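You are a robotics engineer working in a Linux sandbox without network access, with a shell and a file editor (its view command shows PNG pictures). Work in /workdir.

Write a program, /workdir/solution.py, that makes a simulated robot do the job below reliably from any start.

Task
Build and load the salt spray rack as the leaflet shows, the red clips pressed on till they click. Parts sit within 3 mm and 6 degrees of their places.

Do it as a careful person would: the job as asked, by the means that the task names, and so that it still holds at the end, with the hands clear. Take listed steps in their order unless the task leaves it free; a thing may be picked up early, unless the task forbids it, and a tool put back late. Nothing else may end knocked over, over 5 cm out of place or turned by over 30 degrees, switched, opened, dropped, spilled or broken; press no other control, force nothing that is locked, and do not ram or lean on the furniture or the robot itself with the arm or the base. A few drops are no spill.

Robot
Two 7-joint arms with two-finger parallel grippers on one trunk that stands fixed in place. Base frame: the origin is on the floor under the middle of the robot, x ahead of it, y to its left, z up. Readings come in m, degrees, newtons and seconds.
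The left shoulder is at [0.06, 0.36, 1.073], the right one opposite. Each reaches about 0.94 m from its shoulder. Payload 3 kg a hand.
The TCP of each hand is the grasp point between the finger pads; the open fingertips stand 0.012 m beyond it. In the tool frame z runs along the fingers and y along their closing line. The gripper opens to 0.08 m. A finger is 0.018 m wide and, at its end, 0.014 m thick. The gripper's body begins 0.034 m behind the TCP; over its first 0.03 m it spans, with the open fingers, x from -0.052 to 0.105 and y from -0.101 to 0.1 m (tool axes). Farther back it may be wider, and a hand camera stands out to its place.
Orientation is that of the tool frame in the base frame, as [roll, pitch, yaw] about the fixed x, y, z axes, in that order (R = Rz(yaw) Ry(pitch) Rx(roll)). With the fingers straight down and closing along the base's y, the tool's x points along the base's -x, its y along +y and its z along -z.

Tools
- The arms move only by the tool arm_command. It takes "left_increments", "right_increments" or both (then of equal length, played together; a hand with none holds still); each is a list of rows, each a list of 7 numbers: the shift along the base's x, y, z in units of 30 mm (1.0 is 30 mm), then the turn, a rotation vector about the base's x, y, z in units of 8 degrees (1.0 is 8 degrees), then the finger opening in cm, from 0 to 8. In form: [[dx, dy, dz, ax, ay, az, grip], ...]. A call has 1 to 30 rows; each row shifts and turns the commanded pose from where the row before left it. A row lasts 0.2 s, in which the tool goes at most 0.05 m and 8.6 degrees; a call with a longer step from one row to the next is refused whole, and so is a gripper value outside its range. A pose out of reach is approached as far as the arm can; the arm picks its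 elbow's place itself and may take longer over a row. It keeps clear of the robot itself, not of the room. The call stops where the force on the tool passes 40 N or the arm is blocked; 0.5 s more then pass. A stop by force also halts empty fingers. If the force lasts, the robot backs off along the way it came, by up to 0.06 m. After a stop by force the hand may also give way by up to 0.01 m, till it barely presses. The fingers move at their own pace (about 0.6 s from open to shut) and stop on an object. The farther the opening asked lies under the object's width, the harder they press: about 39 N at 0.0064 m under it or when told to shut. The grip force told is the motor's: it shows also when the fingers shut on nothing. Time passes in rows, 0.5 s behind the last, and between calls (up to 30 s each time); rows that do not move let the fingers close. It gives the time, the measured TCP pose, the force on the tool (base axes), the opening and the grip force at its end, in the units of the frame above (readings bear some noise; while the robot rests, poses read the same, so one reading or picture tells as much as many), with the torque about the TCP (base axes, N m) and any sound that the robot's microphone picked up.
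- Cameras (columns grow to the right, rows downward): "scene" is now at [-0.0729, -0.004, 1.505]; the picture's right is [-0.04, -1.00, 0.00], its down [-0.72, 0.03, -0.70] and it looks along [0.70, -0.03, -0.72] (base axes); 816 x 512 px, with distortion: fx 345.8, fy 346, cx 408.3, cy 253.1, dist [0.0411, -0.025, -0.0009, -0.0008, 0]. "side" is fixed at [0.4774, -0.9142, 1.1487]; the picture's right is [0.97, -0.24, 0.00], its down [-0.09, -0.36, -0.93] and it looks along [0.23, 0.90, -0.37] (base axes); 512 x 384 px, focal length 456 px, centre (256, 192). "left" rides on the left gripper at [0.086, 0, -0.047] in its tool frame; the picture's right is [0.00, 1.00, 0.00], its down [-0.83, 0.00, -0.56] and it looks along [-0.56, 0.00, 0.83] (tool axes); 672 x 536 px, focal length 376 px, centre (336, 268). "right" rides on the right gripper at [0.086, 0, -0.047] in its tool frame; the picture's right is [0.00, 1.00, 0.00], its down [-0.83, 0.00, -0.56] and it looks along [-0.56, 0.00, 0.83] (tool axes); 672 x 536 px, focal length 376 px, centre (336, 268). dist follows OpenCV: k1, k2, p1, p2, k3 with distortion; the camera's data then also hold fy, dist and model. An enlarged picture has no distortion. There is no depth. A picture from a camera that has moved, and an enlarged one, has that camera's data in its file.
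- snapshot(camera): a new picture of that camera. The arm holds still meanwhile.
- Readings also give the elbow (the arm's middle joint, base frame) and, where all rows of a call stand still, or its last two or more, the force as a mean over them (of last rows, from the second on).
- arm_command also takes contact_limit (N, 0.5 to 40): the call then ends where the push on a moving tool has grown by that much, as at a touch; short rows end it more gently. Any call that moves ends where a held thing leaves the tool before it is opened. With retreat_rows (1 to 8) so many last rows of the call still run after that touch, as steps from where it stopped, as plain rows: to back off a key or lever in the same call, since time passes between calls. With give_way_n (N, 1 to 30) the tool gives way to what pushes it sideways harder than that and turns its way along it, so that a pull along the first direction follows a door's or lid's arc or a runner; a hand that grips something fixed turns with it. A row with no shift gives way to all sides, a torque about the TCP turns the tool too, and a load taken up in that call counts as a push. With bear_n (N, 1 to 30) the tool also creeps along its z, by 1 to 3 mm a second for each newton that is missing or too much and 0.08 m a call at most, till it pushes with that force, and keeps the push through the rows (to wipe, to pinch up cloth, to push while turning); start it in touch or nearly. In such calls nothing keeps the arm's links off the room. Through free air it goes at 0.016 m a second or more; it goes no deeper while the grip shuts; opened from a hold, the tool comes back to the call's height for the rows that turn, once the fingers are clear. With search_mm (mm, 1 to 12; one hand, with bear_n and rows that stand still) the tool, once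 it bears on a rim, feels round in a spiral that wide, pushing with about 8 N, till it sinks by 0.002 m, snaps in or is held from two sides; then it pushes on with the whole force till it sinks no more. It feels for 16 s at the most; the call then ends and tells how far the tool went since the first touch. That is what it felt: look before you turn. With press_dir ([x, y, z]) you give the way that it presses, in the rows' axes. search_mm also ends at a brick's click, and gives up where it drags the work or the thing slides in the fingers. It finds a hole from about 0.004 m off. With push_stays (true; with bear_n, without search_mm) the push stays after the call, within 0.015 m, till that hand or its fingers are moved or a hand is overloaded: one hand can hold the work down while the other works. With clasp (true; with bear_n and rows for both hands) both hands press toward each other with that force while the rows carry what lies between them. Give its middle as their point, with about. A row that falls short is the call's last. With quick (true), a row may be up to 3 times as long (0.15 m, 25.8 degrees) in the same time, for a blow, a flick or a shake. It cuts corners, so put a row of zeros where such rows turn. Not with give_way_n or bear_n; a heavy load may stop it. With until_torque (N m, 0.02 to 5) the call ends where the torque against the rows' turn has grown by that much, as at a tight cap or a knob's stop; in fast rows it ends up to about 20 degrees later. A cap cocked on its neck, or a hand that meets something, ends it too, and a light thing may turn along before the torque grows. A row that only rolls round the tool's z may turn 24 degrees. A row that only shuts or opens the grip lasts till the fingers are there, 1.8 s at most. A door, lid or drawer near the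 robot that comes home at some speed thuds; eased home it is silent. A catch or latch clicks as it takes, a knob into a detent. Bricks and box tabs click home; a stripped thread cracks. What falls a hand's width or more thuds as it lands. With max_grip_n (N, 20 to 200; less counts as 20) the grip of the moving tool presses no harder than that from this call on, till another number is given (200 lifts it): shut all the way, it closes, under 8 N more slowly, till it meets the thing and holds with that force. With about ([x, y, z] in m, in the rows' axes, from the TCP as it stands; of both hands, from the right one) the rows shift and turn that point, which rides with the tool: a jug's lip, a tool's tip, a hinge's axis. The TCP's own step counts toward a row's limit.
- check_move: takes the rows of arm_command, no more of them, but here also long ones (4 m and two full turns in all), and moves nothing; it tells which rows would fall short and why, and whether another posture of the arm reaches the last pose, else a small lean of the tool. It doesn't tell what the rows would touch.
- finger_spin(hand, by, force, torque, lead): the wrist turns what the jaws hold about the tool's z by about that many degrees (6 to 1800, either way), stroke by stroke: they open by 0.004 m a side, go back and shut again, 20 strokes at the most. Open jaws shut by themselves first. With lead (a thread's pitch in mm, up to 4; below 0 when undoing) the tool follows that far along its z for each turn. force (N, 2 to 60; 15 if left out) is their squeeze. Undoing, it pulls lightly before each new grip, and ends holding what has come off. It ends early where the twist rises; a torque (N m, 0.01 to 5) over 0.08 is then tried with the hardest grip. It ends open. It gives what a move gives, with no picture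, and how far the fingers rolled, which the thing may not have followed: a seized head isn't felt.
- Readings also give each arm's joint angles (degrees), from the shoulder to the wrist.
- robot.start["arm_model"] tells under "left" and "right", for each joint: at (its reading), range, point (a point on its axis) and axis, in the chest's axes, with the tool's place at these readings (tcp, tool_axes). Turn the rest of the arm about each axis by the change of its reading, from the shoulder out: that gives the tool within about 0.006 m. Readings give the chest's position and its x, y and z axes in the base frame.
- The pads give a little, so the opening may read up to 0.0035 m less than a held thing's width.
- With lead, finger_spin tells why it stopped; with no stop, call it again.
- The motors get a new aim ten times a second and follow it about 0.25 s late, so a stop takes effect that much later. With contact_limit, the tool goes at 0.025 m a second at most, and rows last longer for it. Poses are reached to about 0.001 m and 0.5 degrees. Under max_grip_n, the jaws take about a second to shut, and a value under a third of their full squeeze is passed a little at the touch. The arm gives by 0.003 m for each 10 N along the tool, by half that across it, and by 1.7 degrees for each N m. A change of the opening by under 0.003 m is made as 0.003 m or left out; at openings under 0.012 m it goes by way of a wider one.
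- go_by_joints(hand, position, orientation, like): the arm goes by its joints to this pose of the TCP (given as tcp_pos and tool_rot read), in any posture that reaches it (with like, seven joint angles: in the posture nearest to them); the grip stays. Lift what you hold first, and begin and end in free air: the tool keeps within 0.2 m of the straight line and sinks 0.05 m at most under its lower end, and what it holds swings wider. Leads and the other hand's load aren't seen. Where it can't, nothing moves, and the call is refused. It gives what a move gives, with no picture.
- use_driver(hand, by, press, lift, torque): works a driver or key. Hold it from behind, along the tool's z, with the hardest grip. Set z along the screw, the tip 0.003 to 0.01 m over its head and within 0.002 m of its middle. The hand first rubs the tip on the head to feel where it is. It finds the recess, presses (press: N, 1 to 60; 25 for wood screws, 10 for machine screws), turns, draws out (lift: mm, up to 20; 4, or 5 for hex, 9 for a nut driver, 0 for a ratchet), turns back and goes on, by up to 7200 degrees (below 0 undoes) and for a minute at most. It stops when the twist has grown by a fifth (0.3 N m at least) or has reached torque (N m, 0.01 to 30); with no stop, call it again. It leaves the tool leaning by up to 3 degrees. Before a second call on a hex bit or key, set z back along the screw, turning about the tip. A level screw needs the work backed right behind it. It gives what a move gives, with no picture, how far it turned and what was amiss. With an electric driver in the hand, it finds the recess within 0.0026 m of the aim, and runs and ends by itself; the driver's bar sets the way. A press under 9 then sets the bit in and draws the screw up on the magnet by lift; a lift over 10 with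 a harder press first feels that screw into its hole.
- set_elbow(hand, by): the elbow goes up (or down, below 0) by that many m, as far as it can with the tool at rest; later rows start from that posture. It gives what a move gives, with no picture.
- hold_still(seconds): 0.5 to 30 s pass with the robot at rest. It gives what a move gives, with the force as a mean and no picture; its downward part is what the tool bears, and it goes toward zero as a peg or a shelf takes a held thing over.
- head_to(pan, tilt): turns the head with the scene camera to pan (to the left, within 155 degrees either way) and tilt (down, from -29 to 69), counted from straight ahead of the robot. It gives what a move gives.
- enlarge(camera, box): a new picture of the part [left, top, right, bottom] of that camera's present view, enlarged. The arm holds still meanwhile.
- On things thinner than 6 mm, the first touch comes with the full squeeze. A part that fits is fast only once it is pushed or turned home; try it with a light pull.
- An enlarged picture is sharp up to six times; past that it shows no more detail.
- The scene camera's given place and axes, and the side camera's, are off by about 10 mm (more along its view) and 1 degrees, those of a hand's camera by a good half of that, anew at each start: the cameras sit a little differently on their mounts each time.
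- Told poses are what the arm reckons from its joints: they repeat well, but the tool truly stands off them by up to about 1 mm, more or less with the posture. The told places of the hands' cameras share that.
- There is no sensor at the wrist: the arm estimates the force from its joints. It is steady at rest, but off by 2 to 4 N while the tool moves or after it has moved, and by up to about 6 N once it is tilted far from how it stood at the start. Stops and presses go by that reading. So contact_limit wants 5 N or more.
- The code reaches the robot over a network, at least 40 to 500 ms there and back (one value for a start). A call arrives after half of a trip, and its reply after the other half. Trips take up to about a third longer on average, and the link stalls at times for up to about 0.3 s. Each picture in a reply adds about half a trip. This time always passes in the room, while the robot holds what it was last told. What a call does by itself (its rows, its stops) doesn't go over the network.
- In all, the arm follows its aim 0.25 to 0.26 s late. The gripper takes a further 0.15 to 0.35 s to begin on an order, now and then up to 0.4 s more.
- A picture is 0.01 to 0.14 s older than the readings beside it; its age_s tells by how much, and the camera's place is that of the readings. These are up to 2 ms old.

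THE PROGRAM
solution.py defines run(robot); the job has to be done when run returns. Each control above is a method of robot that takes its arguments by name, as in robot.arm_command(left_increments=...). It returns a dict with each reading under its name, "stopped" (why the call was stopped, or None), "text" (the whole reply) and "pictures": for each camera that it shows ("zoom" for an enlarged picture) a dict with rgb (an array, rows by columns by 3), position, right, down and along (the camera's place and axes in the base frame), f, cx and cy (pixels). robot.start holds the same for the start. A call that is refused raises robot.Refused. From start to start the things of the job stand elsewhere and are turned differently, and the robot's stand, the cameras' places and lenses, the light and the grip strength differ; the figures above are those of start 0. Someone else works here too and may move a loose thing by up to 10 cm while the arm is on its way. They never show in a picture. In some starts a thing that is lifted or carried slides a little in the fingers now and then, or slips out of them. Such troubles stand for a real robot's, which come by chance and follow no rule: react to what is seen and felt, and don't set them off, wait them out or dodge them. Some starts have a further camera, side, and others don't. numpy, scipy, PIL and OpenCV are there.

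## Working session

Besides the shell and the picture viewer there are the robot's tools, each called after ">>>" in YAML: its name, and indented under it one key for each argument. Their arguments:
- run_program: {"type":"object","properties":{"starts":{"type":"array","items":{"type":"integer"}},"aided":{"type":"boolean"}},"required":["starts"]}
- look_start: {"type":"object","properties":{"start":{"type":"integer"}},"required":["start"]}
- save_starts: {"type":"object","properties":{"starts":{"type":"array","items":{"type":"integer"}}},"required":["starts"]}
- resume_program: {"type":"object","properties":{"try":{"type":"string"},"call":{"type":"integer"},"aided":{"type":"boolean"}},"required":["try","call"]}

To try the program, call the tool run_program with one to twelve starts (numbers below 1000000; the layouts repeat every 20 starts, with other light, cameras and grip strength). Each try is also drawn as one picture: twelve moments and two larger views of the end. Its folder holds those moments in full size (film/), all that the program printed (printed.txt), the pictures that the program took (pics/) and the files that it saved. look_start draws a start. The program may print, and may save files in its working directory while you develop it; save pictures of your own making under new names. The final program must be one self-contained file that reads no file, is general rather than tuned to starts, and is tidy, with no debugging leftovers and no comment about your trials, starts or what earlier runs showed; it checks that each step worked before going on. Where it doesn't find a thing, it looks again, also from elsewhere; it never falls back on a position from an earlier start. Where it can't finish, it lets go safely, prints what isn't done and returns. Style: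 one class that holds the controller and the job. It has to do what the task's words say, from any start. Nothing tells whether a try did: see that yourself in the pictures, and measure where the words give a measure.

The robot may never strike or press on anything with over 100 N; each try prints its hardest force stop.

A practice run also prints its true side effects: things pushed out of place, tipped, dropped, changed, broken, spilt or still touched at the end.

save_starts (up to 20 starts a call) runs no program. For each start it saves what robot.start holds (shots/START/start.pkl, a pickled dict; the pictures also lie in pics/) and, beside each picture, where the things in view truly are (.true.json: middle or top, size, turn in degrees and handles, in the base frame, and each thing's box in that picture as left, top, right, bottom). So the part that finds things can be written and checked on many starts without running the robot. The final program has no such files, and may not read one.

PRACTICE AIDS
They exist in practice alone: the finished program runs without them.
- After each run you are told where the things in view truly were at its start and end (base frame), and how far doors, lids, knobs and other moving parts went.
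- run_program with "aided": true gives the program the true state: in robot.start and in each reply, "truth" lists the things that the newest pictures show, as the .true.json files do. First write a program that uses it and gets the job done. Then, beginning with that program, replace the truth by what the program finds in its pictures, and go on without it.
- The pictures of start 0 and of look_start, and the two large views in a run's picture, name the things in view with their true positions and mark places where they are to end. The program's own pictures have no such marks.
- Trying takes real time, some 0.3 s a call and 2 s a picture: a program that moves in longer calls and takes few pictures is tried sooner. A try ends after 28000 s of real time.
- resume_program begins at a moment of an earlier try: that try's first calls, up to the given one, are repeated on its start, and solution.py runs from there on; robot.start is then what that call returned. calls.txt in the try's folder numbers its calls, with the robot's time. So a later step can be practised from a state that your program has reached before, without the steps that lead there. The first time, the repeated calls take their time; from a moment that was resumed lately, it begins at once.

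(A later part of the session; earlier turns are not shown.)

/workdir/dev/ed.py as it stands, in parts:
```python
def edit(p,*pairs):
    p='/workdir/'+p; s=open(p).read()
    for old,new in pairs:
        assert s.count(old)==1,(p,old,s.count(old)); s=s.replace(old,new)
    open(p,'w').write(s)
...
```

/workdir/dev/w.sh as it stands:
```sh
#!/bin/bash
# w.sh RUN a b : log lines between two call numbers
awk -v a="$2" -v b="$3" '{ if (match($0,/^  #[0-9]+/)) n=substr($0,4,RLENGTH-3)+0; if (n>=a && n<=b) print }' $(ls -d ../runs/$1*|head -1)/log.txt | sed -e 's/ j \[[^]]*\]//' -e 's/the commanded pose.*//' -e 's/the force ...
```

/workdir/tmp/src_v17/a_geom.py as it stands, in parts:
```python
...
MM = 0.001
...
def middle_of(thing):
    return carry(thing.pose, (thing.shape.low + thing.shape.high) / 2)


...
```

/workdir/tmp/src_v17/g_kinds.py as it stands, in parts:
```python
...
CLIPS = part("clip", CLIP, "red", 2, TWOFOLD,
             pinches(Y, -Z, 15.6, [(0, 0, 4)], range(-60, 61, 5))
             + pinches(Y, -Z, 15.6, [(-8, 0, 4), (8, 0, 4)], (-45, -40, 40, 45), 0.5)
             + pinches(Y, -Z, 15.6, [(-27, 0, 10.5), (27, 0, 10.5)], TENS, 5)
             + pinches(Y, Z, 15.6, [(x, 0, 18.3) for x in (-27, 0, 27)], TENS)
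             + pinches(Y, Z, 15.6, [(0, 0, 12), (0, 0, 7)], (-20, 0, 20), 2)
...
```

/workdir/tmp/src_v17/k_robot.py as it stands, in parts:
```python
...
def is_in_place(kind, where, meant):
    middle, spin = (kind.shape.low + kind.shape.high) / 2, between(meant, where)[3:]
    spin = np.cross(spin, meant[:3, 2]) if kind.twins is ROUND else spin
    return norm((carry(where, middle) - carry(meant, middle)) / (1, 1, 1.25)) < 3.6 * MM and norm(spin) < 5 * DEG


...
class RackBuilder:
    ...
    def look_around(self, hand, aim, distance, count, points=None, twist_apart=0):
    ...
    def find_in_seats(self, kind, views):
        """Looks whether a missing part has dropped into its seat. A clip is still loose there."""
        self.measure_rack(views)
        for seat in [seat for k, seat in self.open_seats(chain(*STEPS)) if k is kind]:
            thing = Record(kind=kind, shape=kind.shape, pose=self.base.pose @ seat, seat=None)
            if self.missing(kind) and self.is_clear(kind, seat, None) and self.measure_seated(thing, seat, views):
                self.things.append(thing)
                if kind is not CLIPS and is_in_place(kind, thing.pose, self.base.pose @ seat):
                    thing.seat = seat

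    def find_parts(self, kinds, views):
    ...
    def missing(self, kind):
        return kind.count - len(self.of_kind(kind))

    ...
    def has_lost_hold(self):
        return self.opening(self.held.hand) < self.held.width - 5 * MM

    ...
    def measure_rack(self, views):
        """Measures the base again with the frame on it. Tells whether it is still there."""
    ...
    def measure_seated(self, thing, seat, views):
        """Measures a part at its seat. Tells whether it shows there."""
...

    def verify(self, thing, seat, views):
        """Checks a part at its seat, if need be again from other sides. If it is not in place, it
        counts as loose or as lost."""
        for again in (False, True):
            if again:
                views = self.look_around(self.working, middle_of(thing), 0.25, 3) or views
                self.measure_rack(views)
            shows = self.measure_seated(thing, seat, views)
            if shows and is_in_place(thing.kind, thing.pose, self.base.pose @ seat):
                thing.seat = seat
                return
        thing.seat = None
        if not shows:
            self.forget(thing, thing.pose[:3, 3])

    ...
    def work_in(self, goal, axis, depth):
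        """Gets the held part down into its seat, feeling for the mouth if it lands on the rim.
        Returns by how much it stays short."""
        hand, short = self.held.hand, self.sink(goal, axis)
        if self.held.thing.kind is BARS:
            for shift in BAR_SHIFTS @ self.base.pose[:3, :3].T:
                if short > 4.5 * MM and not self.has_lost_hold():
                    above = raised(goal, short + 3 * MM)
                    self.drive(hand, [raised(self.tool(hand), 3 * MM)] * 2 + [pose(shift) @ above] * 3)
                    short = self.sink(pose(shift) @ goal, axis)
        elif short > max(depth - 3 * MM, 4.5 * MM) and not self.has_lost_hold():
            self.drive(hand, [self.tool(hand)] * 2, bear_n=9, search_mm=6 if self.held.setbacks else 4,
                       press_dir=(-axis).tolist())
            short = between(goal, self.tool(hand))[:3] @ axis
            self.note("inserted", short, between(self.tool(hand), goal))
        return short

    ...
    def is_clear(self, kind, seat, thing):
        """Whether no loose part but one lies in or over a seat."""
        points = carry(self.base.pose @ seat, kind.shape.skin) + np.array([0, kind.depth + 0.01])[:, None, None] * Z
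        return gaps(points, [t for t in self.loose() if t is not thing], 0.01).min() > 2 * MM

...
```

```bash
cd /workdir/dev; ./w.sh 047_start205 196 335 | cut -c1-200 | grep -v "look [lr] off\|crossed"
```

```text
  #196 505s l n=11  pos [0.7419, 0.2625, 0.8113] F [1.1, -1.4, -0.3] op 0.0104 gf 37.8 |   
   held clip share 0.88 moved [0.2 0.1 0.6] [-0.5 -0.   0.3]
PUT  park cost 25.6 lean 1 give 0 lift 0.0 open 19 at [0.668 0.466 0.755]
  #198 512s l n=11  pos [0.7024, 0.372, 0.822] F [1.2, -1.5, 1.4] op 0.0 gf 29.0 | stopped in row 6: the held thing left the tool; 
SETBACK #198 the hand was stopped on its way
  #199 514s l n=5  pos [0.7023, 0.3719, 0.8519] F [0.6, -0.7, 0.0] op 0.0 gf 29.8 |   
CHECKPOINT 199
  #200 518s l n=17  pos [0.6649, 0.3101, 0.9335] F [1.8, -0.4, 0.4] op 0.0799 gf 0.0 |   
  #202 522s l n=15  pos [0.6413, 0.4091, 0.9323] F [1.1, -1.4, 0.4] op 0.0799 gf 0.0 |   
  #204 527s l n=19  pos [0.7651, 0.4056, 0.9323] F [0.4, -0.4, -0.4] op 0.0799 gf 0.0 |   
   recheck frame board share 0.73 moved [ 0.7  0.1 -0.1] [ 0.  -0.  -0.1]
   base base share 0.81 moved [ 1.8  1.6 -0.7] [-0.  -0.  -0.1]
   sits clip share 0.60 moved [ 0.1  0.  -2.6] [-0.1  1.1 -1. ]
TAKE left clip cost 2.7 lean 29 give -4 lift 0.2 open 24 at [0.768 0.087 0.836]
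  #206 534s l n=26  pos [0.7678, 0.0864, 0.8744] F [-0.8, -0.2, 0.4] op 0.0237 gf 0.0 |   
  #207 535s l n=3  pos [0.7678, 0.0861, 0.8693] F [-0.5, -0.4, 0.8] op 0.0237 gf 0.0 |   
   confirm clip share 0.42 moved [-1.7  4.2 -0.3] [-0.1 -0.2  2.4]
SETBACK #208 the clip is not where it was
  #209 537s l n=5  pos [0.7683, 0.0859, 0.8989] F [-0.2, 0.0, 1.7] op 0.0237 gf 0.0 |   
CHECKPOINT 209
  #210 540s l n=8  pos [0.6978, 0.0944, 0.9329] F [-0.2, -0.8, 0.7] op 0.0799 gf 0.0 |   
  #212 544s l n=15  pos [0.7773, 0.1565, 0.9336] F [-0.1, -1.1, -0.8] op 0.0799 gf 0.1 |   
  #214 549s l n=21  pos [0.7791, 0.008, 0.929] F [0.1, 0.3, 0.4] op 0.0799 gf 0.0 |   
   recheck specimen board share 0.85 moved [-0.2 -0.3 -0. ] [ 0. -0.  0.]
   recheck frame board share 0.76 moved [-0.5 -0.2  0.2] [-0.1  0.  -0. ]
   base base share 0.79 moved [-0.9 -1.5  0.6] [-0.1 -0.  -0.1]
   sits clip share 0.24 moved [1.7 0.1 2.6] [3.7 0.7 1.4]
TAKE left clip cost 28.7 lean 40 give 0 lift 1.6 open 24 at [0.7   0.285 0.766]
  #216 560s l n=16  pos [0.6992, 0.2849, 0.8275] F [2.0, 0.9, 2.3] op 0.0235 gf 0.1 |   
  #217 561s l n=5  pos [0.7009, 0.2848, 0.7973] F [0.1, 0.8, 2.1] op 0.0235 gf 0.1 |   
   confirm clip share 0.93 moved [-0.  -0.6  0.3] [ 0.1  0.1 -0.4]
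  #219 564s l n=8 cl7 pos [0.6994, 0.2845, 0.7663] F [1.1, -0.1, 1.3] op 0.0235 gf 0.1 |   
  #220 565s l n=1 {'max_grip_n': 200} pos [0.6993, 0.2845, 0.7663] F [1.1, -0.1, 1.5] op 0.015 gf 37.6 |   
  #221 567s l n=11  pos [0.6992, 0.2842, 0.7924] F [-0.6, -0.4, 0.5] op 0.0 gf 29.3 | stopped in row 7: the held thing left the tool; 
SETBACK #221 the clip did not come up
  #222 569s l n=5  pos [0.699, 0.2847, 0.8223] F [-0.2, -0.1, 0.5] op 0.0 gf 29.3 |   
CHECKPOINT 222
  #223 572s l n=12  pos [0.7703, 0.2946, 0.9323] F [1.2, -0.1, 1.1] op 0.0799 gf 0.1 |   
  #225 577s l n=19  pos [0.6546, 0.3402, 0.9328] F [0.7, -0.6, 0.9] op 0.0799 gf 0.0 |   
  #227 582s l n=19  pos [0.6733, 0.218, 0.933] F [0.9, -0.6, 0.0] op 0.0799 gf 0.0 |   
   recheck frame board share 0.75 moved [ 0.3  0.1 -0.1] [ 0. -0.  0.]
   base base share 0.77 moved [ 0.4 -0.  -0.7] [-0.1  0.  -0. ]
   sits clip share 0.36 moved [ 1.4  0.1 -1. ] [-0.7  1.4 -3.4]
TAKE left clip cost 33.2 lean 10 give 0 lift 0.0 open 24 at [0.701 0.289 0.763]
  #229 595s l n=30  pos [0.6961, 0.2793, 0.8255] F [0.8, -1.8, 0.4] op 0.0237 gf 0.0 |   
  #230 597s l n=5  pos [0.7009, 0.2876, 0.824] F [0.3, 0.0, 0.3] op 0.0237 gf 0.1 |   
  #231 599s l n=5  pos [0.7007, 0.288, 0.7955] F [0.3, -0.5, 0.3] op 0.0237 gf 0.1 |   
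   confirm clip share 0.94 moved [-0.3 -0.1  0.3] [0.2 0.6 0.4]
  #233 602s l n=9 cl7 pos [0.7006, 0.2874, 0.7632] F [-0.2, -0.2, 0.3] op 0.0237 gf 0.1 |   
  #234 603s l n=1 {'max_grip_n': 200} pos [0.7006, 0.2874, 0.7632] F [0.1, -0.4, 0.6] op 0.0151 gf 38.3 |   
  #235 606s l n=11  pos [0.7005, 0.2882, 0.8127] F [0.1, -0.2, -0.3] op 0.0151 gf 37.8 |   
   held clip share 0.93 moved [ 0.  -0.1  0.5] [ 0.4 -0.1 -0.1]
PUT  park cost 32.3 lean 10 give 0 lift 0.0 open 24 at [0.68  0.414 0.755]
  #237 614s l n=15  pos [0.681, 0.4126, 0.8245] F [1.0, -0.6, -0.3] op 0.0151 gf 38.1 |   
  #238 616s l n=6  pos [0.6804, 0.4125, 0.7752] F [0.1, -0.4, 0.9] op 0.0151 gf 37.9 |   
   held clip share 0.93 moved [ 0. -0. -0.] [-0.1 -0.  -0. ]
  #240 619s l n=10 cl6 pos [0.6805, 0.4137, 0.7552] F [0.5, 0.4, 3.6] op 0.0151 gf 37.6 |   
  #241 621s l n=1  pos [0.6805, 0.4139, 0.7542] F [0.9, 0.4, 1.6] op 0.0241 gf 0.1 |   
  #242 622s l n=4  pos [0.6805, 0.4141, 0.7887] F [1.7, -0.7, 1.0] op 0.0241 gf 0.1 |   
CHECKPOINT 242
TAKE left clip cost 24.1 lean 40 give 0 lift 0.0 open 24 at [0.68  0.469 0.757]
  #243 634s l n=30  pos [0.6806, 0.4702, 0.8263] F [1.6, -1.0, 0.5] op 0.0241 gf 0.1 |   
  #244 634s l n=1  pos [0.6805, 0.4688, 0.8259] F [1.5, -0.8, 0.4] op 0.0241 gf 0.2 |   
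  #245 636s l n=5  pos [0.6807, 0.468, 0.7895] F [-0.6, -0.7, -0.2] op 0.0241 gf 0.0 |   
   confirm clip share 0.94 moved [-0.2  1.5  0.1] [0.  0.3 0.2]
  #247 639s l n=9 cl7 pos [0.6798, 0.4704, 0.7573] F [-0.3, -1.1, -0.7] op 0.0241 gf 0.0 |   
  #248 640s l n=1 {'max_grip_n': 200} pos [0.6798, 0.4704, 0.7573] F [-0.3, -1.1, -0.8] op 0.015 gf 37.4 |   
  #249 643s l n=11  pos [0.6796, 0.4702, 0.8069] F [-0.5, -0.2, -0.6] op 0.015 gf 37.9 |   
   held clip share 0.90 moved [ 0.2 -0.   0.2] [-0.5  0.1  0.3]
PUT  park cost 22.5 lean 50 give 0 lift 0.0 open 24 at [0.696 0.427 0.812]
  #251 654s l n=27  pos [0.6948, 0.4278, 0.8825] F [0.8, 0.8, 0.3] op 0.015 gf 37.9 |   
  #252 656s l n=6  pos [0.6957, 0.4271, 0.8314] F [1.1, -1.1, 0.9] op 0.015 gf 38.0 |   
   held clip share 0.82 moved [ 0.1 -0.3  0. ] [-0.3 -0.1 -0.3]
  #254 658s l n=9 cl6 pos [0.6954, 0.4266, 0.8129] F [-0.1, -1.3, 1.4] op 0.015 gf 38.6 |   
  #255 660s l n=1  pos [0.6954, 0.4266, 0.8129] F [-0.2, -0.7, 0.4] op 0.0239 gf 0.1 |   
  #256 661s l n=5  pos [0.695, 0.4266, 0.8556] F [-0.1, 0.1, -1.5] op 0.0239 gf 0.0 |   
CHECKPOINT 256
TAKE left clip cost 10.9 lean 45 give 0 lift 0.0 open 24 at [0.696 0.411 0.785]
  #257 665s l n=15  pos [0.6953, 0.411, 0.8606] F [1.6, 0.0, 0.8] op 0.0239 gf 0.1 |   
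  #258 667s l n=3  pos [0.6956, 0.4112, 0.8555] F [1.8, -0.4, 0.8] op 0.0239 gf 0.0 |   
   confirm clip share 0.85 moved [ 0.  -0.6  0.1] [-0.1  0.2  0.3]
  #260 671s l n=18 cl7 pos [0.6961, 0.4095, 0.7854] F [0.3, -0.1, 1.7] op 0.0239 gf 0.1 |   
  #261 673s l n=1 {'max_grip_n': 200} pos [0.696, 0.4095, 0.7853] F [0.1, -0.2, 1.8] op 0.0157 gf 37.9 |   
  #262 676s l n=11  pos [0.6954, 0.4098, 0.835] F [0.9, -0.3, 0.3] op 0.0157 gf 37.8 |   
   held clip share 0.84 moved [-0.  -0.4  0.4] [ 0.1  0.  -0.1]
PUT  seat cost 8.7 lean 45 give 0 lift 0.0 open 24 at [0.767 0.084 0.838]
  #264 681s l n=29  pos [0.783, 0.1391, 0.8766] F [-0.1, 0.4, 0.5] op 0.0 gf 30.0 | stopped in row 21: the held thing left the tool; 
SETBACK #264 the hand was stopped on its way
  #265 682s l n=5  pos [0.7829, 0.1392, 0.9066] F [0.6, 0.6, 0.3] op 0.0 gf 29.5 |   
CHECKPOINT 265
  #266 687s l n=17  pos [0.8008, 0.2082, 0.9342] F [0.4, -0.2, 0.3] op 0.0797 gf 0.0 |   
  #268 691s l n=15  pos [0.7141, 0.1576, 0.9326] F [0.7, -0.2, 0.2] op 0.0797 gf 0.1 |   
  #270 695s l n=15  pos [0.7656, 0.0688, 0.9326] F [-0.4, -1.0, 0.0] op 0.0797 gf 0.0 |   
   recheck specimen board share 0.85 moved [0.1 0.5 0. ] [0.  0.  0.1]
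   recheck frame board share 0.80 moved [-0.4 -0.   0.2] [-0.  0.  0.]
   base base share 0.77 moved [-0.3 -0.1  0.5] [-0.  0.  0.]
   sits clip share 0.29 moved [-1.2  0.6 -1.9] [-0.7 -1.2 -2.2]
DRAG l clip cost 9 [0.759 0.158 0.782] [ 13. -24.   0.] l40
  #272 705s l n=12  pos [0.7591, 0.1583, 0.8535] F [-0.1, -0.4, -0.9] op 0.0 gf 30.0 |   
  #273 706s l n=5  pos [0.7588, 0.1571, 0.8223] F [0.0, -0.9, -0.1] op 0.0 gf 29.4 |   
   confirm clip share 0.86 moved [-0.4  0.4  0.4] [-0.7 -0.3 -0. ]
  #275 710s l n=16 cl6 pos [0.7589, 0.1576, 0.7822] F [0.8, -1.1, 1.7] op 0.0 gf 29.7 | stopped in row 16: contact; 
  #276 713s l n=8 {'bear_n': 8, 'press_dir': [0, 0, -1]} pos [0.7726, 0.1341, 0.7781] F [0.5, -1.3, 0.5] op 0.0 gf 29.5 |   
  #277 714s l n=5  pos [0.7722, 0.1342, 0.8182] F [0.5, -1.2, -0.4] op 0.0 gf 29.6 |   
CHECKPOINT 277
  #278 717s l n=10  pos [0.7383, 0.0855, 0.9323] F [1.1, -0.4, -0.5] op 0.0799 gf 0.1 |   
  #280 722s l n=19  pos [0.7639, 0.2082, 0.9325] F [0.0, -0.1, -0.1] op 0.0799 gf 0.1 |   
  #282 727s l n=20  pos [0.8126, 0.1348, 0.9449] F [0.0, 0.6, 1.1] op 0.0799 gf 0.1 |   
   recheck specimen board share 0.79 moved [-0.2  0.4 -0. ] [ 0.  -0.   0.2]
   recheck frame board share 0.74 moved [ 0.2  0.2 -0.1] [-0.  0. -0.]
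   base base share 0.79 moved [-0.   0.1  0.1] [-0.  0.  0.]
   sits clip share 0.22 moved [-0.2  1.1  0. ] [-3.5  0.7  0.2]
DRAG l clip cost 9 [0.791 0.14  0.779] [ 41. -13.   0.] l27
  #284 740s l n=30  pos [0.7981, 0.1372, 0.854] F [0.3, -0.1, 2.2] op 0.0 gf 27.3 |   
  #285 743s l n=11  pos [0.7911, 0.1392, 0.853] F [0.1, 0.5, 1.2] op 0.0 gf 27.2 |   
  #286 745s l n=5  pos [0.7918, 0.14, 0.8177] F [0.7, -0.2, 0.5] op 0.0 gf 27.0 |   
   confirm clip share 0.92 moved [-0.5  0.2  0.2] [0.6 0.6 0.2]
  #288 749s l n=16 cl6 pos [0.7923, 0.1396, 0.7783] F [-0.4, -1.0, 3.9] op 0.0 gf 27.4 |   
  #289 751s l n=11 {'bear_n': 8, 'press_dir': [0, 0, -1]} pos [0.7962, 0.1378, 0.777] F [0.3, 0.9, -0.2] op 0.0006 gf 0.1 | stopped in row 6: the force on the tool passed its limit at 40 N (
  #290 752s l n=5  pos [0.7966, 0.1374, 0.8175] F [0.4, 0.7, 1.0] op 0.0 gf 0.1 |   
CHECKPOINT 290
  #291 756s l n=13  pos [0.773, 0.0819, 0.9322] F [0.3, 0.3, 0.8] op 0.0799 gf 0.0 |   
  #293 761s l n=19  pos [0.8149, 0.2, 0.9319] F [-0.1, -0.8, 0.0] op 0.0799 gf 0.1 |   
  #295 766s l n=20  pos [0.8524, 0.1203, 0.9444] F [0.4, 0.2, 0.8] op 0.0799 gf 0.0 |   
   recheck specimen board share 0.87 moved [0.1 0.6 0. ] [ 0.   0.  -0.4]
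   recheck frame board share 0.72 moved [-0.2  0.1 -0.1] [ 0. -0.  0.]
   base base share 0.80 moved [ 0.1 -0.2 -0. ] [-0.  0.  0.]
   sits clip share 0.29 moved [1.5 1.4 1.7] [-2.9  2.5  1.4]
DRAG l clip cost 7 [0.794 0.129 0.77 ] [54. -6.  0.] l30
  #297 779s l n=30  pos [0.8114, 0.126, 0.8612] F [0.0, -0.5, 0.5] op 0.0 gf 28.2 |   
  #298 782s l n=13  pos [0.7952, 0.129, 0.8628] F [0.6, -0.5, 0.5] op 0.0 gf 28.1 |   
  #299 784s l n=7  pos [0.7943, 0.1284, 0.8097] F [-0.2, -0.5, 0.7] op 0.0 gf 27.8 |   
   confirm clip share 0.92 moved [-0.4  0.7 -0. ] [1.  0.2 0.2]
  #301 788s l n=16 cl6 pos [0.7949, 0.1282, 0.7713] F [0.3, -0.9, 1.3] op 0.0 gf 28.4 | stopped in row 16: contact; 
  #302 792s l n=13 {'bear_n': 8, 'press_dir': [0, 0, -1]} pos [0.8492, 0.1224, 0.7713] F [-4.5, -0.2, 7.8] op 0.0 gf 28.4 |   
  #303 793s l n=5  pos [0.8489, 0.1223, 0.8068] F [-1.1, -0.5, 0.8] op 0.0 gf 28.5 |   
CHECKPOINT 303
  #304 796s l n=10  pos [0.8036, 0.1159, 0.9426] F [-0.2, 0.5, 0.2] op 0.0798 gf 0.1 |   
  #306 802s l n=24  pos [0.8195, 0.1931, 0.9316] F [0.9, -0.4, 1.1] op 0.0798 gf 0.0 |   
  #308 807s l n=20  pos [0.8657, 0.1567, 0.9426] F [-0.1, 0.1, 0.9] op 0.0798 gf 0.1 |   
   recheck specimen board share 0.87 moved [-0.3 -1.2  0. ] [0. 0. 0.]
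   recheck frame board share 0.74 moved [-0.  -0.2  0. ] [ 0.  -0.1  0. ]
   base base share 0.73 moved [0.  0.1 0.1] [ 0.  0. -0.]
   sits clip share 0.24 moved [1.6 1.1 3.8] [-2.4  0.3 -1.3]
TAKE left clip cost 36.0 lean 20 give 0 lift 0.0 open 19 at [0.869 0.128 0.755]
  #310 816s l n=9  pos [0.8685, 0.1277, 0.8525] F [-0.1, 1.1, 0.3] op 0.0188 gf 0.0 |   
  #311 818s l n=8  pos [0.8697, 0.1279, 0.7853] F [1.2, -0.1, 0.5] op 0.0188 gf 0.0 |   
   confirm clip share 0.93 moved [-1.3 -0.6  0.5] [-1.4  0.5  0.2]
  #313 821s l n=8 cl7 pos [0.8673, 0.1285, 0.7557] F [1.6, -0.9, 3.0] op 0.0188 gf 0.0 |   
  #314 822s l n=1 {'max_grip_n': 200} pos [0.8672, 0.1287, 0.756] F [1.3, 0.1, 3.4] op 0.0102 gf 38.4 |   
  #315 825s l n=11  pos [0.8677, 0.1284, 0.8041] F [0.8, 0.2, -0.6] op 0.0102 gf 38.2 |   
   held clip share 0.82 moved [-0.2  0.2  1.4] [ 0.2  1.5 -0.3]
PUT  park cost 33.4 lean 21 give 0 lift 0.0 open 19 at [0.696 0.42  0.757]
  #317 836s l n=30  pos [0.7531, 0.321, 0.833] F [0.0, -0.6, -0.6] op 0.0102 gf 37.9 |   
  #318 840s l n=15  pos [0.696, 0.4193, 0.8255] F [0.2, -0.7, 0.3] op 0.0102 gf 37.8 |   
  #319 842s l n=6  pos [0.6961, 0.4205, 0.7757] F [0.2, -0.4, 0.1] op 0.0102 gf 38.4 |   
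   held clip share 0.80 moved [-0.3 -0.4  0.5] [0.  0.3 0.6]
  #321 845s l n=9 cl6 pos [0.6972, 0.4205, 0.7578] F [-1.1, -0.9, 4.9] op 0.0102 gf 38.0 |   
  #322 847s l n=1  pos [0.6972, 0.4205, 0.7577] F [0.1, -0.1, 0.9] op 0.0182 gf 0.0 |   
  #323 848s l n=4  pos [0.6972, 0.42, 0.7863] F [-0.1, -0.3, 0.1] op 0.0182 gf 0.0 |   
CHECKPOINT 323
TAKE left clip cost 23.8 lean 40 give 0 lift 0.0 open 19 at [0.698 0.417 0.757]
  #324 859s l n=30  pos [0.6969, 0.4169, 0.8284] F [0.7, -0.5, 0.4] op 0.0182 gf 0.0 |   
  #325 860s l n=5  pos [0.6985, 0.4168, 0.8262] F [0.6, 0.0, -1.1] op 0.0182 gf 0.0 |   
  #326 862s l n=6  pos [0.6989, 0.4169, 0.7861] F [-0.3, 0.5, 0.6] op 0.0182 gf 0.0 |   
   confirm clip share 0.92 moved [ 1.8 -0.3 -0.1] [ 0.1  0.4 -0. ]
  #328 865s l n=8 cl7 pos [0.6997, 0.4167, 0.7567] F [0.4, 0.0, 1.5] op 0.0182 gf 0.0 |   
  #329 866s l n=1 {'max_grip_n': 200} pos [0.6999, 0.4165, 0.7569] F [0.7, 0.0, 1.3] op 0.0104 gf 38.1 |   
  #330 869s l n=11  pos [0.6997, 0.4166, 0.8054] F [0.5, 0.1, 0.0] op 0.0 gf 28.0 | stopped in row 9: the held thing left the tool; 
SETBACK #330 the clip did not come up
  #331 870s l n=5  pos [0.6997, 0.4165, 0.8359] F [1.2, 0.3, -0.1] op 0.0 gf 28.3 |   
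CHECKPOINT 331
  #332 875s l n=20  pos [0.7625, 0.4514, 0.9324] F [-0.2, -0.5, 0.4] op 0.0798 gf 0.1 |   
  #334 879s l n=15  pos [0.665, 0.4781, 0.9341] F [1.5, 0.0, 1.7] op 0.0798 gf 0.0 |   
```

```bash
cd /workdir; sed -n 1,99p src/b_shapes.py; sed -n 60,121p src/g_kinds.py
```

```text
# ---------------------------------------------------------------------------------------------
# The things of the job. Each part's origin is its lowest point on its axis when it is in place.
# ---------------------------------------------------------------------------------------------

def socket(length, width, depth, wall, lead, where):
    """The four walls of a slot that runs along x; their tops slope down to both sides."""
    section = [(0, -8), (0, depth), (lead, depth + lead), (wall - lead, depth + lead), (wall, depth), (wall, -8)]
    walls = []
    for s in (-1, 1):
        walls.append([(e * (length / 2 + wall), s * (width / 2 + d), z) for d, z in section for e in (-1, 1)])
        walls.append([(s * (length / 2 + d), e * (width / 2 + lead), z) for d, z in section for e in (-1, 1)])
    return [carry(where, np.array(w) * MM) / MM for w in walls]


def flat_rectangle(x, y, z):
    return [(x[0], y[0], z), (x[1], y[0], z), (x[1], y[1], z), (x[0], y[1], z)]


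def at_mm(x, y, z):
    return pose(np.array([x, y, z]) * MM)


PLATE = 14
CHEEK_SEATS = [at_mm(28, y, PLATE) for y in (85, -85)]
PANEL_SLOT = at_mm(-70, -55, PLATE) @ turn(Y, 20) @ at_mm(0, 0, 4)
PANEL_SEAT = PANEL_SLOT @ at_mm(-0.15, 0, 0) @ turn(Y, 1.5)
COLLECTOR_SEAT = at_mm(-60, 70, PLATE)
NOTCH, HOLE_PITCH = 26, 50

BASE = shape([box(180, 230, (0, PLATE)), lathe([(20.5, PLATE), (20.5, PLATE + 15)], at=(-60, 70))]
             + [w for seat in CHEEK_SEATS for w in socket(90.8, 8.8, 15, 7.2, 2, seat)]
             + socket(50.8, 2.6, 15, 4.6, 1.3, PANEL_SLOT @ turn(Z, 90)),
             outline(lathe([(16.5, PLATE + 15)], at=(-60, 70)), Z)
             + [line for y in (-50, 0, 50)
                for line in outline(flat_rectangle((-32, -20), (y - 20, y + 20), PLATE + 1), Z)], step=4)

FRAME_BOARD = shape([box(260, 220, (0, 8))]
                    + [box((-117, -13), (y - 11, y + 11), (8, 21)) for y in (20, 85)]
                    + [box((x - 5, x + 5), (-100, -30), (8, 22)) for x in (-100, -40)]
                    + [box((22, 126), (y - 5, y + 5), (8, 18)) for y in (-55, 55)], step=4)

HOLDERS = [(x, y) for x in (-95, -35) for y in (-70, 0, 70)] + [(90, 0)]
PANEL_HOLDER = np.r_[box((28, 42), (-100, -36), (8, 24)), box((30, 40), (-98, -38), (26, 26))]
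SPECIMEN_BOARD = shape([box(260, 220, (0, 8)), PANEL_HOLDER]
                       + [lathe([(14, 8), (14, 32)], 20, at) for at in HOLDERS],
                       [line for at in HOLDERS for line in outline(lathe([(6.2, 32)], 12, at), Z)], step=4)


def upright_slab(section, thickness):
    return np.array([(x, y, z) for x, z in section for y in (-thickness / 2, thickness / 2)])


CHEEK = shape([box(90, 8, (0, 63)),
               upright_slab([(-17.5, 0), (17.5, 0), (17.5, 73), (15.5, 75), (-15.5, 75), (-17.5, 73)], 8)]
              + [upright_slab([(34.5 * s, 0), (45 * s, 0), (45 * s, 75), (36.5 * s, 75), (34.5 * s, 73)], 8)
                 for s in (-1, 1)])

BAR = shape([box(26, 160, (0, 12)), box(16, 200, (0, 12)), box(26, (90, 100), (0, 12)), box(26, (-100, -90), (0, 12))],
            [line for y in (-HOLE_PITCH, 0, HOLE_PITCH) for z, facing in ((12, Z), (0, -Z))
             for line in outline(lathe([(6.7, z)], 18, (0, y)), facing)])

CLIP = shape([box(85.6, 15.6, (9.2, 19.8)), box(22, (4.3, 7.8), (0, 10)), box(22, (-7.8, -4.3), (0, 10))], step=1.5)

BOLT = shape([lathe([(4.8, 0), (5.7, 1.3), (5.7, 46)], 24), lathe([(10.39, 45), (10.39, 51.6), (9.4, 52.5)], 6)],
             step=1.5)

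PANEL = shape([box(2, 50, (0, 70))])

COLLECTOR = shape([lathe([(16, 0), (16, 60)])], outline(lathe([(12.4, 60)]), Z))

FUNNEL = shape([lathe([(5, 0), (5, 26)], 24), lathe([(5, 25), (28, 53), (28, 63)])], outline(lathe([(26.5, 63)]), Z))

LEAFLET = shape([carry(turn(Y, 30), box((0, 4), 420, (3, 302))), box((0, 195), 420, (0, 3))], step=10)
TUB = shape([box(300, y, (0, 76)) for y in ((104, 108), (-108, -104))]
            + [box(x, 216, (0, 76)) for x in ((146, 150), (-150, -146))]
            + [lathe([(90, 70), (40, 140)], 16)], step=10)
RAG = shape([lathe([(85, 0), (75, 35), (40, 65)], 16)], step=10)

# The gripper in its tool frame. A finger is given for a shut gripper, on the side of +y.
FINGER = shape([box(18, (0, 14.5), (-6, 12)),
                np.r_[box(18, (8, 16), (-6, -6)), box(21, (11, 27), (-36, -21))]], step=4)
PALM = shape([box(43, 205, (-105, -34)), box((-52, -20), 36, (-84, -42)), box((72, 112), 32, (-86, -45)),
              np.r_[box((20, 20), 12, (-98, -84)), box((80, 80), 12, (-78, -64))],
              lathe([(46, -295), (46, -100)], 12), box(110, 175, (-148, -105))], step=10)
CAMERA = at_mm(85.8, 0, -47.5) @ turn(Y, -34.2) @ turn(Z, 90)
DOWN = turn(Y, 180)

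# Edges of the wide open fingers' pads, which a hand's camera sees in every picture.
PAD_LINES = [((8.7, 0, -5), (8.7, 0, -0.5)), ((8.7, 1, -6), (8.7, 8.4, -6)), ((8.7, 9.4, -5), (8.7, 9.4, 7)),
             ((7.7, 1.5, 10), (7.7, 12, 10)), ((-8.7, 1, -6), (-8.7, 7.5, -6)), ((8.7, 14.5, -5), (8.7, 14.5, 7)),
             ((-8.7, 0, -5), (-8.7, 0, -0.5)), ((7.7, 8.5, -6), (-7.7, 8.5, -6))]
OPEN_PADS = Record(pieces=[], edges=edge_points(
    [(*(np.add(ends, 40 * Y) * (1, side, 1) * MM), X, X) for ends in PAD_LINES for side in (-1, 1)], [], 1))


def finger_poses(opening):
    return [turn(Z, a) @ pose(Y * opening / 2) for a in (0, 180)]


TENS = range(-60, 61, 10)
YIELDS = [0, -4, 4, -8, 8, -12, 12]
TWOFOLD, ROUND = turn(Z, [0, 180]), turn(Z, np.arange(0, 360, 15))

RACK_BASE = fixture("base", BASE, "grey", 1, blocks_view=False)
BOARDS = [fixture("specimen board", SPECIMEN_BOARD, "wood", 1.33, blocks_view=False),
          fixture("frame board", FRAME_BOARD, "wood", 1.13, blocks_view=False)]
CLUTTER = [fixture("leaflet", LEAFLET, "cream", 1.26), fixture("tub", TUB, "cream", 1.03),
           fixture("rag", RAG, "yellow", 0.9)]

CHEEKS = part("cheek", CHEEK, "blue", 2, TWOFOLD,
              pinches(Y, -Z, 8, [(0, 0, 46)], TENS) + pinches(Y, -Z, 8, [(-30, 0, 40), (30, 0, 40)], TENS, 1)
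              + [grip for s in (-1, 1) for grip in
                 pinches(s * X, Y, 35, [(0, 3.3, 72)], s * np.array([-45, -30, 40, 50, 60]), 4, 38)
                 + pinches(s * X, Y, 35, [(0, 3.3, 73.6)], s * np.array([0, 30]), 4, 38)
                 + pinches(s * Z, Y, 75, [(0, 3.3, 37.5)], range(-45, 46, 15), 2, 80)],
              [(np.eye(4), 3), (turn(X, 90), 0)], 17, lookalikes=[at_mm(0, 0, 6), at_mm(0, 0, -6)])
BARS = part("bar", BAR, "white", 2, half_turns(12),
            [grip for y in (0, -25, 25, -45, 45, -68, 68, -94, 94)
             for grip in pinches(X, -Z, 26, [(0, y, 1.5)], range(-50, 51, 10), (y / 45) ** 2 + 8 * (abs(y) > 80))],
            [(np.eye(4), 0), (turn(Y, 90), np.inf)], 12, CHEEKS, drop=5,
            gives=YIELDS + [-18, 18, -24, 24, -30, 30],
            lookalikes=[at_mm(0, y, 0) for y in (-20, -10, 10, 20)],
            perches=[at_mm(0, 0, 12), *(at_mm(0, 0, 6) @ turn(X, [-4, 4]))])
CLIPS = part("clip", CLIP, "red", 2, TWOFOLD,
             pinches(Y, -Z, 15.6, [(0, 0, 4)], range(-60, 61, 5))
             + pinches(Y, -Z, 15.6, [(-8, 0, 4), (8, 0, 4)], (-45, -40, 40, 45), 0.5)
             + pinches(Y, -Z, 15.6, [(-27, 0, 10.5), (27, 0, 10.5)], TENS, 5)
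             + pinches(Y, Z, 15.6, [(x, 0, 18.3) for x in (-27, 0, 27)], TENS)
             + pinches(Y, Z, 15.6, [(0, 0, 12), (0, 0, 7)], (-20, 0, 20), 2)
             + [grip for closing in (Z, -Z) for y, cost in ((6.3, 0), (1, 2))
                for grip in pinches(closing, Y, 10.6, [(-27, y, 14.5), (27, y, 14.5)], TENS, cost)],
             [(np.eye(4), 1), (turn(X, 90), 0), (turn(X, 180), 0), (turn(Y, 90), 2)], 9.2, CHEEKS, gives=YIELDS,
             lookalikes=[half_turns(29)[1], *(at_mm(x, 0, 0) for x in (-21, -14, -7, 7, 14, 21))])
ZINC, YELLOW, BLACK = bolt("zinc", "steel"), bolt("yellow", "yellow"), bolt("black", "black")
PANELS = part("panel", PANEL, "mirror", 1, half_turns(70), pinches(Y, -Z, 50, [(0, 0, 47)], TENS)
              + [grip for s in (-1, 1) for grip in pinches(s * Y, X, 50, [(0.3, 0, 45)], range(-20, 21, 5), 8)],
              [(np.eye(4), np.inf), (turn(Y, 90), 0)], 16.3, squeeze=GENTLE_GRIP)
COLLECTORS = part("collector", COLLECTOR, "cream", 1, ROUND, pinches(Y, -Z, 32, [(0, 0, 37)], range(-130, 131, 10)),
                  [(np.eye(4), 0), (turn(X, 90), 4)], 15, squeeze=GENTLE_GRIP, lookalikes=[half_turns(60)[1]])
FUNNELS = part("funnel", FUNNEL, "orange", 1, ROUND, pinches(Y, -Z, 56, [(0, 0, 47)], range(-130, 131, 10))
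               + askew(pinches(Y, X, 56, [(9, 0, 57)], TENS), 57, 25, 6) + pinches(Y, X, 10, [(3.5, 0, 12)], TENS, 4),
               [(np.eye(4), 4), (turn(X, 67), 2), (turn(X, 180), np.inf)], 34.7, COLLECTORS, squeeze=GENTLE_GRIP,
               gives=(0, -5, 5))
FRAME_PARTS = [CHEEKS, BARS, CLIPS]
PARTS = FRAME_PARTS + [FUNNELS, PANELS, COLLECTORS, YELLOW, BLACK, ZINC]

# The leaflet's steps: for each, the kinds of part and their seats on the base.
BAR_SEATS = [at_mm(28 + x, 0, PLATE + 63) for x in (NOTCH, -NOTCH)]
STEPS = [[(CHEEKS, seat) for seat in CHEEK_SEATS[::-1]],
         [(BARS, seat) for seat in BAR_SEATS],
         [(CLIPS, seat @ at_mm(0, 0, 75 - 9.2)) for seat in CHEEK_SEATS[::-1]],
         [(kind, seat @ at_mm(0, y * HOLE_PITCH, 12 - 45))
          for seat in BAR_SEATS for kind, y in ((ZINC, 1), (YELLOW, 0), (BLACK, -1))],
         [(PANELS, PANEL_SEAT)],
         [(COLLECTORS, COLLECTOR_SEAT)],
         [(FUNNELS, COLLECTOR_SEAT @ at_mm(0, 0, 60 - 34.7))]]

# Where the boards keep their parts.
HOMES = [(CHEEKS, FRAME_BOARD, at_mm(-65, y, 8)) for y in (20, 85)] + [(PANELS, SPECIMEN_BOARD, at_mm(35, -68, 8))]
```

```bash
cd /workdir/dev; export OMP_NUM_THREADS=1; python - <<'E'
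from ed import edit
edit('src/k_robot.py',('''            if self.missing(kind) and self.is_clear(kind, seat, None) and self.measure_seated(thing, seat, views):
                self.things.append(thing)
                if kind is not CLIPS and is_in_place(kind, thing.pose, self.base.pose @ seat):
                    thing.seat = seat
''','''            if (self.missing(kind) and self.is_clear(kind, seat, None) and self.measure_seated(thing, seat, views)
                    and self.measure_seated(thing, seat, self.look_closely(thing) or views)):
                self.things.append(thing)
                if kind is not CLIPS and is_in_place(kind, thing.pose, self.base.pose @ seat):
                    thing.seat = seat
'''),
('''    def verify(self, thing, seat, views):
''','''    def look_closely(self, thing):
        """Views a part on the rack from three sides, and measures the rack in these views."""
        views = self.look_around(self.working, middle_of(thing), 0.25, 3)
        if views:
            self.measure_rack(views)
        return views

    def verify(self, thing, seat, views):
'''),
('''        for again in (False, True):
            if again:
                views = self.look_around(self.working, middle_of(thing), 0.25, 3) or views
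                self.measure_rack(views)
            shows = self.measure_seated(thing, seat, views)
''','''        for again in (False, True):
            shows = self.measure_seated(thing, seat, again and self.look_closely(thing) or views)
'''),
('''        elif short > max(depth - 3 * MM, 4.5 * MM) and not self.has_lost_hold():''',
'''        elif short > 4.5 * MM and (short > depth - 3 * MM or self.held.setbacks) and not self.has_lost_hold():'''),
('''"""Gets the held part down into its seat, feeling for the mouth if it lands on the rim.
        Returns''','''"""Gets the held part down into its seat, feeling its way if it lands on the rim or jams again.
        Returns'''))
E
cd ..; python dev/build.py tail_dev; ls runs/047_start204/ck*|head -20; echo '{"resume": "/workdir/runs/047_start204/ck55.pkl", "force": true, "stop": 2}' > tmp/cfg.json; sed -n 80,120p dev/tail_dev.py
```

```text
runs/047_start204/ck106.pkl
runs/047_start204/ck121.pkl
runs/047_start204/ck127.pkl
runs/047_start204/ck148.pkl
runs/047_start204/ck163.pkl
runs/047_start204/ck176.pkl
runs/047_start204/ck193.pkl
runs/047_start204/ck199.pkl
runs/047_start204/ck219.pkl
runs/047_start204/ck232.pkl
runs/047_start204/ck248.pkl
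runs/047_start204/ck265.pkl
runs/047_start204/ck280.pkl
runs/047_start204/ck295.pkl
runs/047_start204/ck310.pkl
runs/047_start204/ck319.pkl
runs/047_start204/ck340.pkl
runs/047_start204/ck347.pkl
runs/047_start204/ck359.pkl
runs/047_start204/ck371.pkl
        s.checkpoint()
        if len(s.seated())>=CFG.get('stop',99): raise Stuck('stop')
        return super().choose(seats)
    def do_step(s,step):
        if [i for i,q in enumerate(STEPS) if q is step][0] not in CFG.get('skip',[]): super().do_step(step)
    def inspect(s):
        s.checkpoint()
        return super().inspect() or bool(CFG.get('skip'))
def run(robot):
    t0=time.time()
    ck=CFG.get('resume') and 'arm_model' not in robot.start or CFG.get('force')
    if ck:
        d=pickle.load(open(CFG['resume'],'rb')); w=Wrap(robot,d['n']); w.start=d['start0']
        b=Dev(w); b.start0=d['start0']; b.unsnap(d); b.homes={k:v+np.array(CFG.get('homes',{}).get(k,0)) for k,v in b.homes.items()}; b.state=robot.start if 'left_tcp_pos' in robot.start else w.hold_still(seconds=0.5)
    else:
        b=Dev(Wrap(robot)); b.start0={k:v for k,v in robot.start.items() if k!='pictures'}
        b.start0['pictures']={k:dict(rgb=np.zeros(p['rgb'].shape[:2]+(0,)),f=p['f']) for k,p in robot.start['pictures'].items()}
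    try: b.build()
    except Stuck as e: log('STUCK',e,show=True)
    except Exception: log(traceback.format_exc(),show=True)
    b.finish()
    if b.troubles: log(b.troubles,show=True)
    log('seated %d of 15, calls %d, sim %.0f s, real %.0f s'%(sum(t.seat is not None for t in b.things if hasattr(t,'seat')),b.robot.n,b.state['time'],time.time()-t0),show=True)
```

```bash
cd /workdir; ls runs/047_start204/ck[0-9][0-9].pkl; ./dev/w.sh 047_start204 38 57 2>/dev/null | cut -c1-200 | grep -v "look [lr] off"; (cd dev; ./w.sh 047_start204 38 57 | cut -c1-200 | grep -v "look [lr] off")
```

```text
runs/047_start204/ck40.pkl
runs/047_start204/ck55.pkl
runs/047_start204/ck83.pkl
  #39 81s r n=15  pos [0.5764, -0.4261, 1.0019] F [1.0, -1.8, 1.1] op 0.08 gf 0.0 |   
survey done, missing []
zoom [np.float64(0.09), np.float64(0.07)] [741.2 -99.2 739.5] [-0.  -0.   0.1]
CHECKPOINT 40
TAKE right cheek cost 0.8 lean 10 give 0 lift 0.0 open 16 at [0.622 0.227 0.807]
  #41 118s r n=26  pos [0.6216, 0.227, 0.8592] F [1.0, -1.8, -0.6] op 0.0155 gf 0.0 |   
  #42 119s r n=3  pos [0.6217, 0.2261, 0.8518] F [1.8, -2.2, 1.1] op 0.0155 gf 0.1 |   
   confirm cheek share 0.92 moved [ 1.8 -1.3  0.4] [-0.1  0.3 -0.1]
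  #44 122s r n=12 cl7 pos [0.6226, 0.2258, 0.8082] F [1.4, -0.7, 0.6] op 0.0155 gf 0.0 |   
  #45 123s r n=1 {'max_grip_n': 200} pos [0.6226, 0.2258, 0.8083] F [1.4, -0.5, 0.5] op 0.008 gf 39.1 |   
  #46 126s r n=11  pos [0.6221, 0.226, 0.8577] F [-0.5, -0.2, 0.9] op 0.008 gf 39.2 |   
   held cheek share 0.92 moved [ 0.   0.  -0.5] [-0.  -0.4 -0. ]
PUT  seat cost 0.1 lean 10 give 0 lift 0.0 open 16 at [ 0.77  -0.184  0.814]
  #48 133s r n=30  pos [0.7692, -0.1841, 0.8711] F [2.2, -0.4, -0.5] op 0.008 gf 38.8 |   
  #49 135s r n=5  pos [0.7693, -0.1835, 0.8429] F [0.3, -1.2, -0.2] op 0.008 gf 39.5 |   
   held cheek share 0.92 moved [-0.  -0.  -0.2] [-0.  -0.1  0. ]
   base base share 0.93 moved [-0.5 -1.  -0.1] [ 0.   0.  -0.1]
  #51 137s r n=5  pos [0.769, -0.1848, 0.8353] F [-1.0, -0.4, -0.2] op 0.008 gf 38.7 |   
  #52 139s r n=10 cl10 pos [0.7683, -0.1849, 0.8148] F [0.4, -1.1, -1.0] op 0.008 gf 39.3 |   
   inserted short -0.1 miss [0.7 0.1 0.1] [-0.1 -0.2  0.2]
  #53 141s r n=1  pos [0.7683, -0.1849, 0.8149] F [0.5, -1.1, -0.2] op 0.016 gf 0.1 |   
  #54 143s r n=5  pos [0.768, -0.1846, 0.8575] F [-0.3, 0.4, -1.0] op 0.016 gf 0.2 |   
   base base share 0.86 moved [ 0.3 -0.1  0.3] [ 0.  0. -0.]
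   sits cheek share 0.94 moved [-0.   0.1  0.9] [-0.  -0.1 -0.2]
CHECKPOINT 55
TAKE left cheek cost 0.2 lean 10 give 0 lift 0.0 open 16 at [0.631 0.291 0.808]
  #56 150s r n=30  pos [0.4607, -0.4162, 1.0533] F [1.4, -1.2, 0.2] op 0.016 gf 0.1 |   
  #57 151s r n=5  pos [0.42, -0.4506, 1.0727] F [2.1, -0.4, -0.5] op 0.016 gf 0.1 |   
```

>>> resume_program:
  try: "047_start204"
  call: 55

```text
start 204: the program ran to its end; ended at 260 s after 52 calls; force stops 0; side effects: none; picture: runs/048_start204/film.png
truly, at the start (base frame, m): rack cheek middle [0.631, 0.29, 0.785], turned -98.0 degrees; hanger bar middle [0.728, 0.19, 0.764], turned -98.0 degrees; rack cheek middle [0.622, 0.226, 0.785], turned -98.0 degrees; hanger bar middle [0.785, 0.182, 0.764], turned -98.0 degrees; zinc sample bolt middle [0.89, -0.312, 0.766], turned 45.0 degrees; zinc sample bolt middle [0.659, -0.496, 0.766], turned 158.0 degrees; passivated sample bolt middle [0.603, -0.27, 0.774], turned 52.0 degrees; passivated sample bolt middle [0.665, -0.29, 0.774], turned -90.0 degrees; oxide sample bolt middle [0.721, -0.324, 0.774], turned -53.0 degrees; oxide sample bolt middle [0.579, -0.508, 0.766], turned 15.0 degrees; fog collector middle [0.729, -0.256, 0.778], turned 80.0 degrees; fog funnel middle [0.735, -0.558, 0.771], turned -131.0 degrees; reference panel middle [0.735, -0.428, 0.783], turned -90.0 degrees; locking clip middle [0.878, 0.159, 0.748], turned 165.0 degrees; locking clip middle [0.592, 0.01, 0.748], turned 99.0 degrees; specimen board middle [0.7, -0.36, 0.756], turned -90.0 degrees
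truly, at the end (base frame, m): rack cheek middle [0.766, -0.015, 0.791], turned -90.0 degrees; hanger bar middle [0.728, 0.19, 0.764], turned -98.0 degrees; rack cheek middle [0.767, -0.185, 0.791], turned 90.0 degrees; hanger bar middle [0.785, 0.182, 0.764], turned -98.0 degrees; zinc sample bolt middle [0.89, -0.312, 0.766], turned 45.0 degrees; zinc sample bolt middle [0.659, -0.496, 0.766], turned 158.0 degrees; passivated sample bolt middle [0.603, -0.27, 0.774], turned 52.0 degrees; passivated sample bolt middle [0.665, -0.29, 0.774], turned -90.0 degrees; oxide sample bolt middle [0.721, -0.324, 0.774], turned -53.0 degrees; oxide sample bolt middle [0.579, -0.508, 0.766], turned 15.0 degrees; fog collector middle [0.729, -0.256, 0.778], turned 80.0 degrees; fog funnel middle [0.735, -0.558, 0.771], turned -131.0 degrees; reference panel middle [0.735, -0.428, 0.783], turned -90.0 degrees; locking clip middle [0.878, 0.159, 0.748], turned 165.0 degrees; locking clip middle [0.592, 0.01, 0.748], turned 99.0 degrees; specimen board middle [0.7, -0.36, 0.756], turned -90.0 degrees
SETBACK #72 the cheek did not go in
SETBACK #81 the cheek did not go in
SETBACK #83 the hand was stopped on its way
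STUCK stop
seated 2 of 15, calls 107, sim 260 s, real 157 s
```

```bash
cd /workdir/dev; sed 's/ j \[.*\] |/ |/' ../runs/048_start204/log.txt | sed -n 14,48p | cut -c1-520; python ov.py 048_start204 68 76
```

```text
   held cheek share 0.86 moved [ 0.8 -0.1 -0.2] [-0.2 -1.2 -0.2]
PUT  seat cost 0.1 lean 9 give 0 lift 0.0 open 16 at [ 0.768 -0.015  0.814]
  #66 172s arm_c l n=15  pos [0.7678, -0.0151, 0.8696] F [0.9, 0.7, -0.7] op 0.008 gf 39.0 |   
  #67 173s arm_c l n=5  pos [0.7679, -0.0161, 0.8425] F [-0.8, -0.3, -1.7] op 0.008 gf 38.9 |   
  #68 look l off [-0.1  0.5  0.5] [-0.  -0.1  0. ]
   held cheek share 0.85 moved [-0.1  0.1 -0.3] [ 0.1  0.3 -0. ]
   base base share 0.87 moved [-0.6  1.7  0.4] [-0.1 -0.1  0. ]
  #69 175s arm_c l n=5  pos [0.7681, -0.0143, 0.8373] F [1.6, 0.3, 3.2] op 0.008 gf 38.8 |   
  #70 178s arm_c l n=11 {'contact_limit': 10} pos [0.7678, -0.0142, 0.8231] F [-0.3, 1.3, 0.0] op 0.008 gf 39.1 | stopped in row 9 (left hand): the force on the tool changed by as much as was asked; the commanded pose now li  
   inserted short 9.0 miss [-0.4  0.2 -9. ] [-0.   0.5 -0.1]
  #71 179s arm_c l n=5 {'contact_limit': 10} pos [0.7679, -0.0144, 0.8233] F [1.2, 0.9, 1.5] op 0.008 gf 38.9 | stopped in row 4 (left hand): the force on the tool changed by as much as was asked; the commanded pose now li  
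   inserted short 9.2 miss [-0.1  0.2 -9.2] [-0.2  0.2  0.2]
  #72 181s arm_c l n=7  pos [0.7677, -0.014, 0.8496] F [0.5, -0.9, -3.6] op 0.008 gf 39.4 |   
SETBACK #72 the cheek did not go in
  #73 183s arm_c l n=5  pos [0.7674, -0.014, 0.8798] F [-0.7, 0.5, -2.4] op 0.008 gf 39.4 |   
PUT  seat cost 9.1 lean 9 give 0 lift 0.0 open 16 at [ 0.767 -0.014  0.815]
  #74 185s arm_c l n=5  pos [0.7674, -0.0141, 0.8697] F [-1.2, -0.9, 0.2] op 0.008 gf 39.2 |   
  #75 186s arm_c l n=5  pos [0.7677, -0.0143, 0.8426] F [0.3, 1.0, -0.9] op 0.008 gf 39.5 |   
  #76 look l off [-0.4  0.2  0.6] [ 0.  -0.1  0.1]
   held cheek share 0.84 moved [-0.   0.  -0.2] [0.1 0.3 0. ]
   base base share 0.85 moved [-0.9 -0.3  0.2] [-0.1 -0.   0.1]
  #77 188s arm_c l n=5  pos [0.7668, -0.0139, 0.8371] F [1.7, 0.6, 2.8] op 0.008 gf 38.9 |   
  #78 191s arm_c l n=11 {'contact_limit': 10} pos [0.7666, -0.0143, 0.8232] F [-1.0, 1.0, 0.8] op 0.008 gf 39.0 | stopped in row 9 (left hand): the force on the tool changed by as much as was asked; the commanded pose now li  
   inserted short 8.8 miss [-0.2  0.4 -8.8] [-0.1  0.1 -0.2]
  #79 192s arm_c l n=5 {'contact_limit': 10} pos [0.7673, -0.0141, 0.823] F [-0.1, -0.4, 0.0] op 0.008 gf 38.9 | stopped in row 5 (left hand): the force on the tool changed by as much as was asked; the commanded pose now li  
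   inserted short 8.6 miss [-0.7 -0.2 -8.6] [-0.2  0.1  0.2]
  #80 198s arm_c l n=2 {'bear_n': 9, 'search_mm': 6, 'press_dir': [0.00025221137875439196, -0.0005624678494863333, -0.9999998100096514]} pos [0.7652, -0.0143, 0.8231] F [-0.7, 0.7, -0.2] op 0.008 gf 38.2 | stopped in row 2 (left hand): it sank and bears again, or is held from two sides; the commanded pose is now th  the left tool went since the first touch: [-0.002, -0.0003, 0.0003]
   inserted short 8.7 miss [ 1.2  0.4 -8.7] [-0.5  0.6  0. ]
  #81 200s arm_c l n=7  pos [0.7655, -0.0139, 0.8505] F [-0.8, 1.1, -1.9] op 0.008 gf 39.3 |   
SETBACK #81 the cheek did not go in
  #82 201s arm_c l n=5  pos [0.7659, -0.0144, 0.881] F [0.0, -0.4, -2.4] op 0.008 gf 39.2 |   
PUT  park cost 14.4 lean 9 give 0 lift 0.0 open 16 at [0.709 0.341 0.8  ]
  #83 209s arm_c l n=28  pos [0.7098, 0.341, 0.8698] F [1.3, -1.5, -1.0] op 0.0 gf 27.7 | stopped in row 28 (left hand): the held thing left the tool; the commanded pose is now the measured one  
SETBACK #83 the hand was stopped on its way
  #84 210s arm_c l n=5  pos [0.7099, 0.3412, 0.8997] F [0.4, -0.2, -1.6] op 0.0 gf 27.7 |   
```

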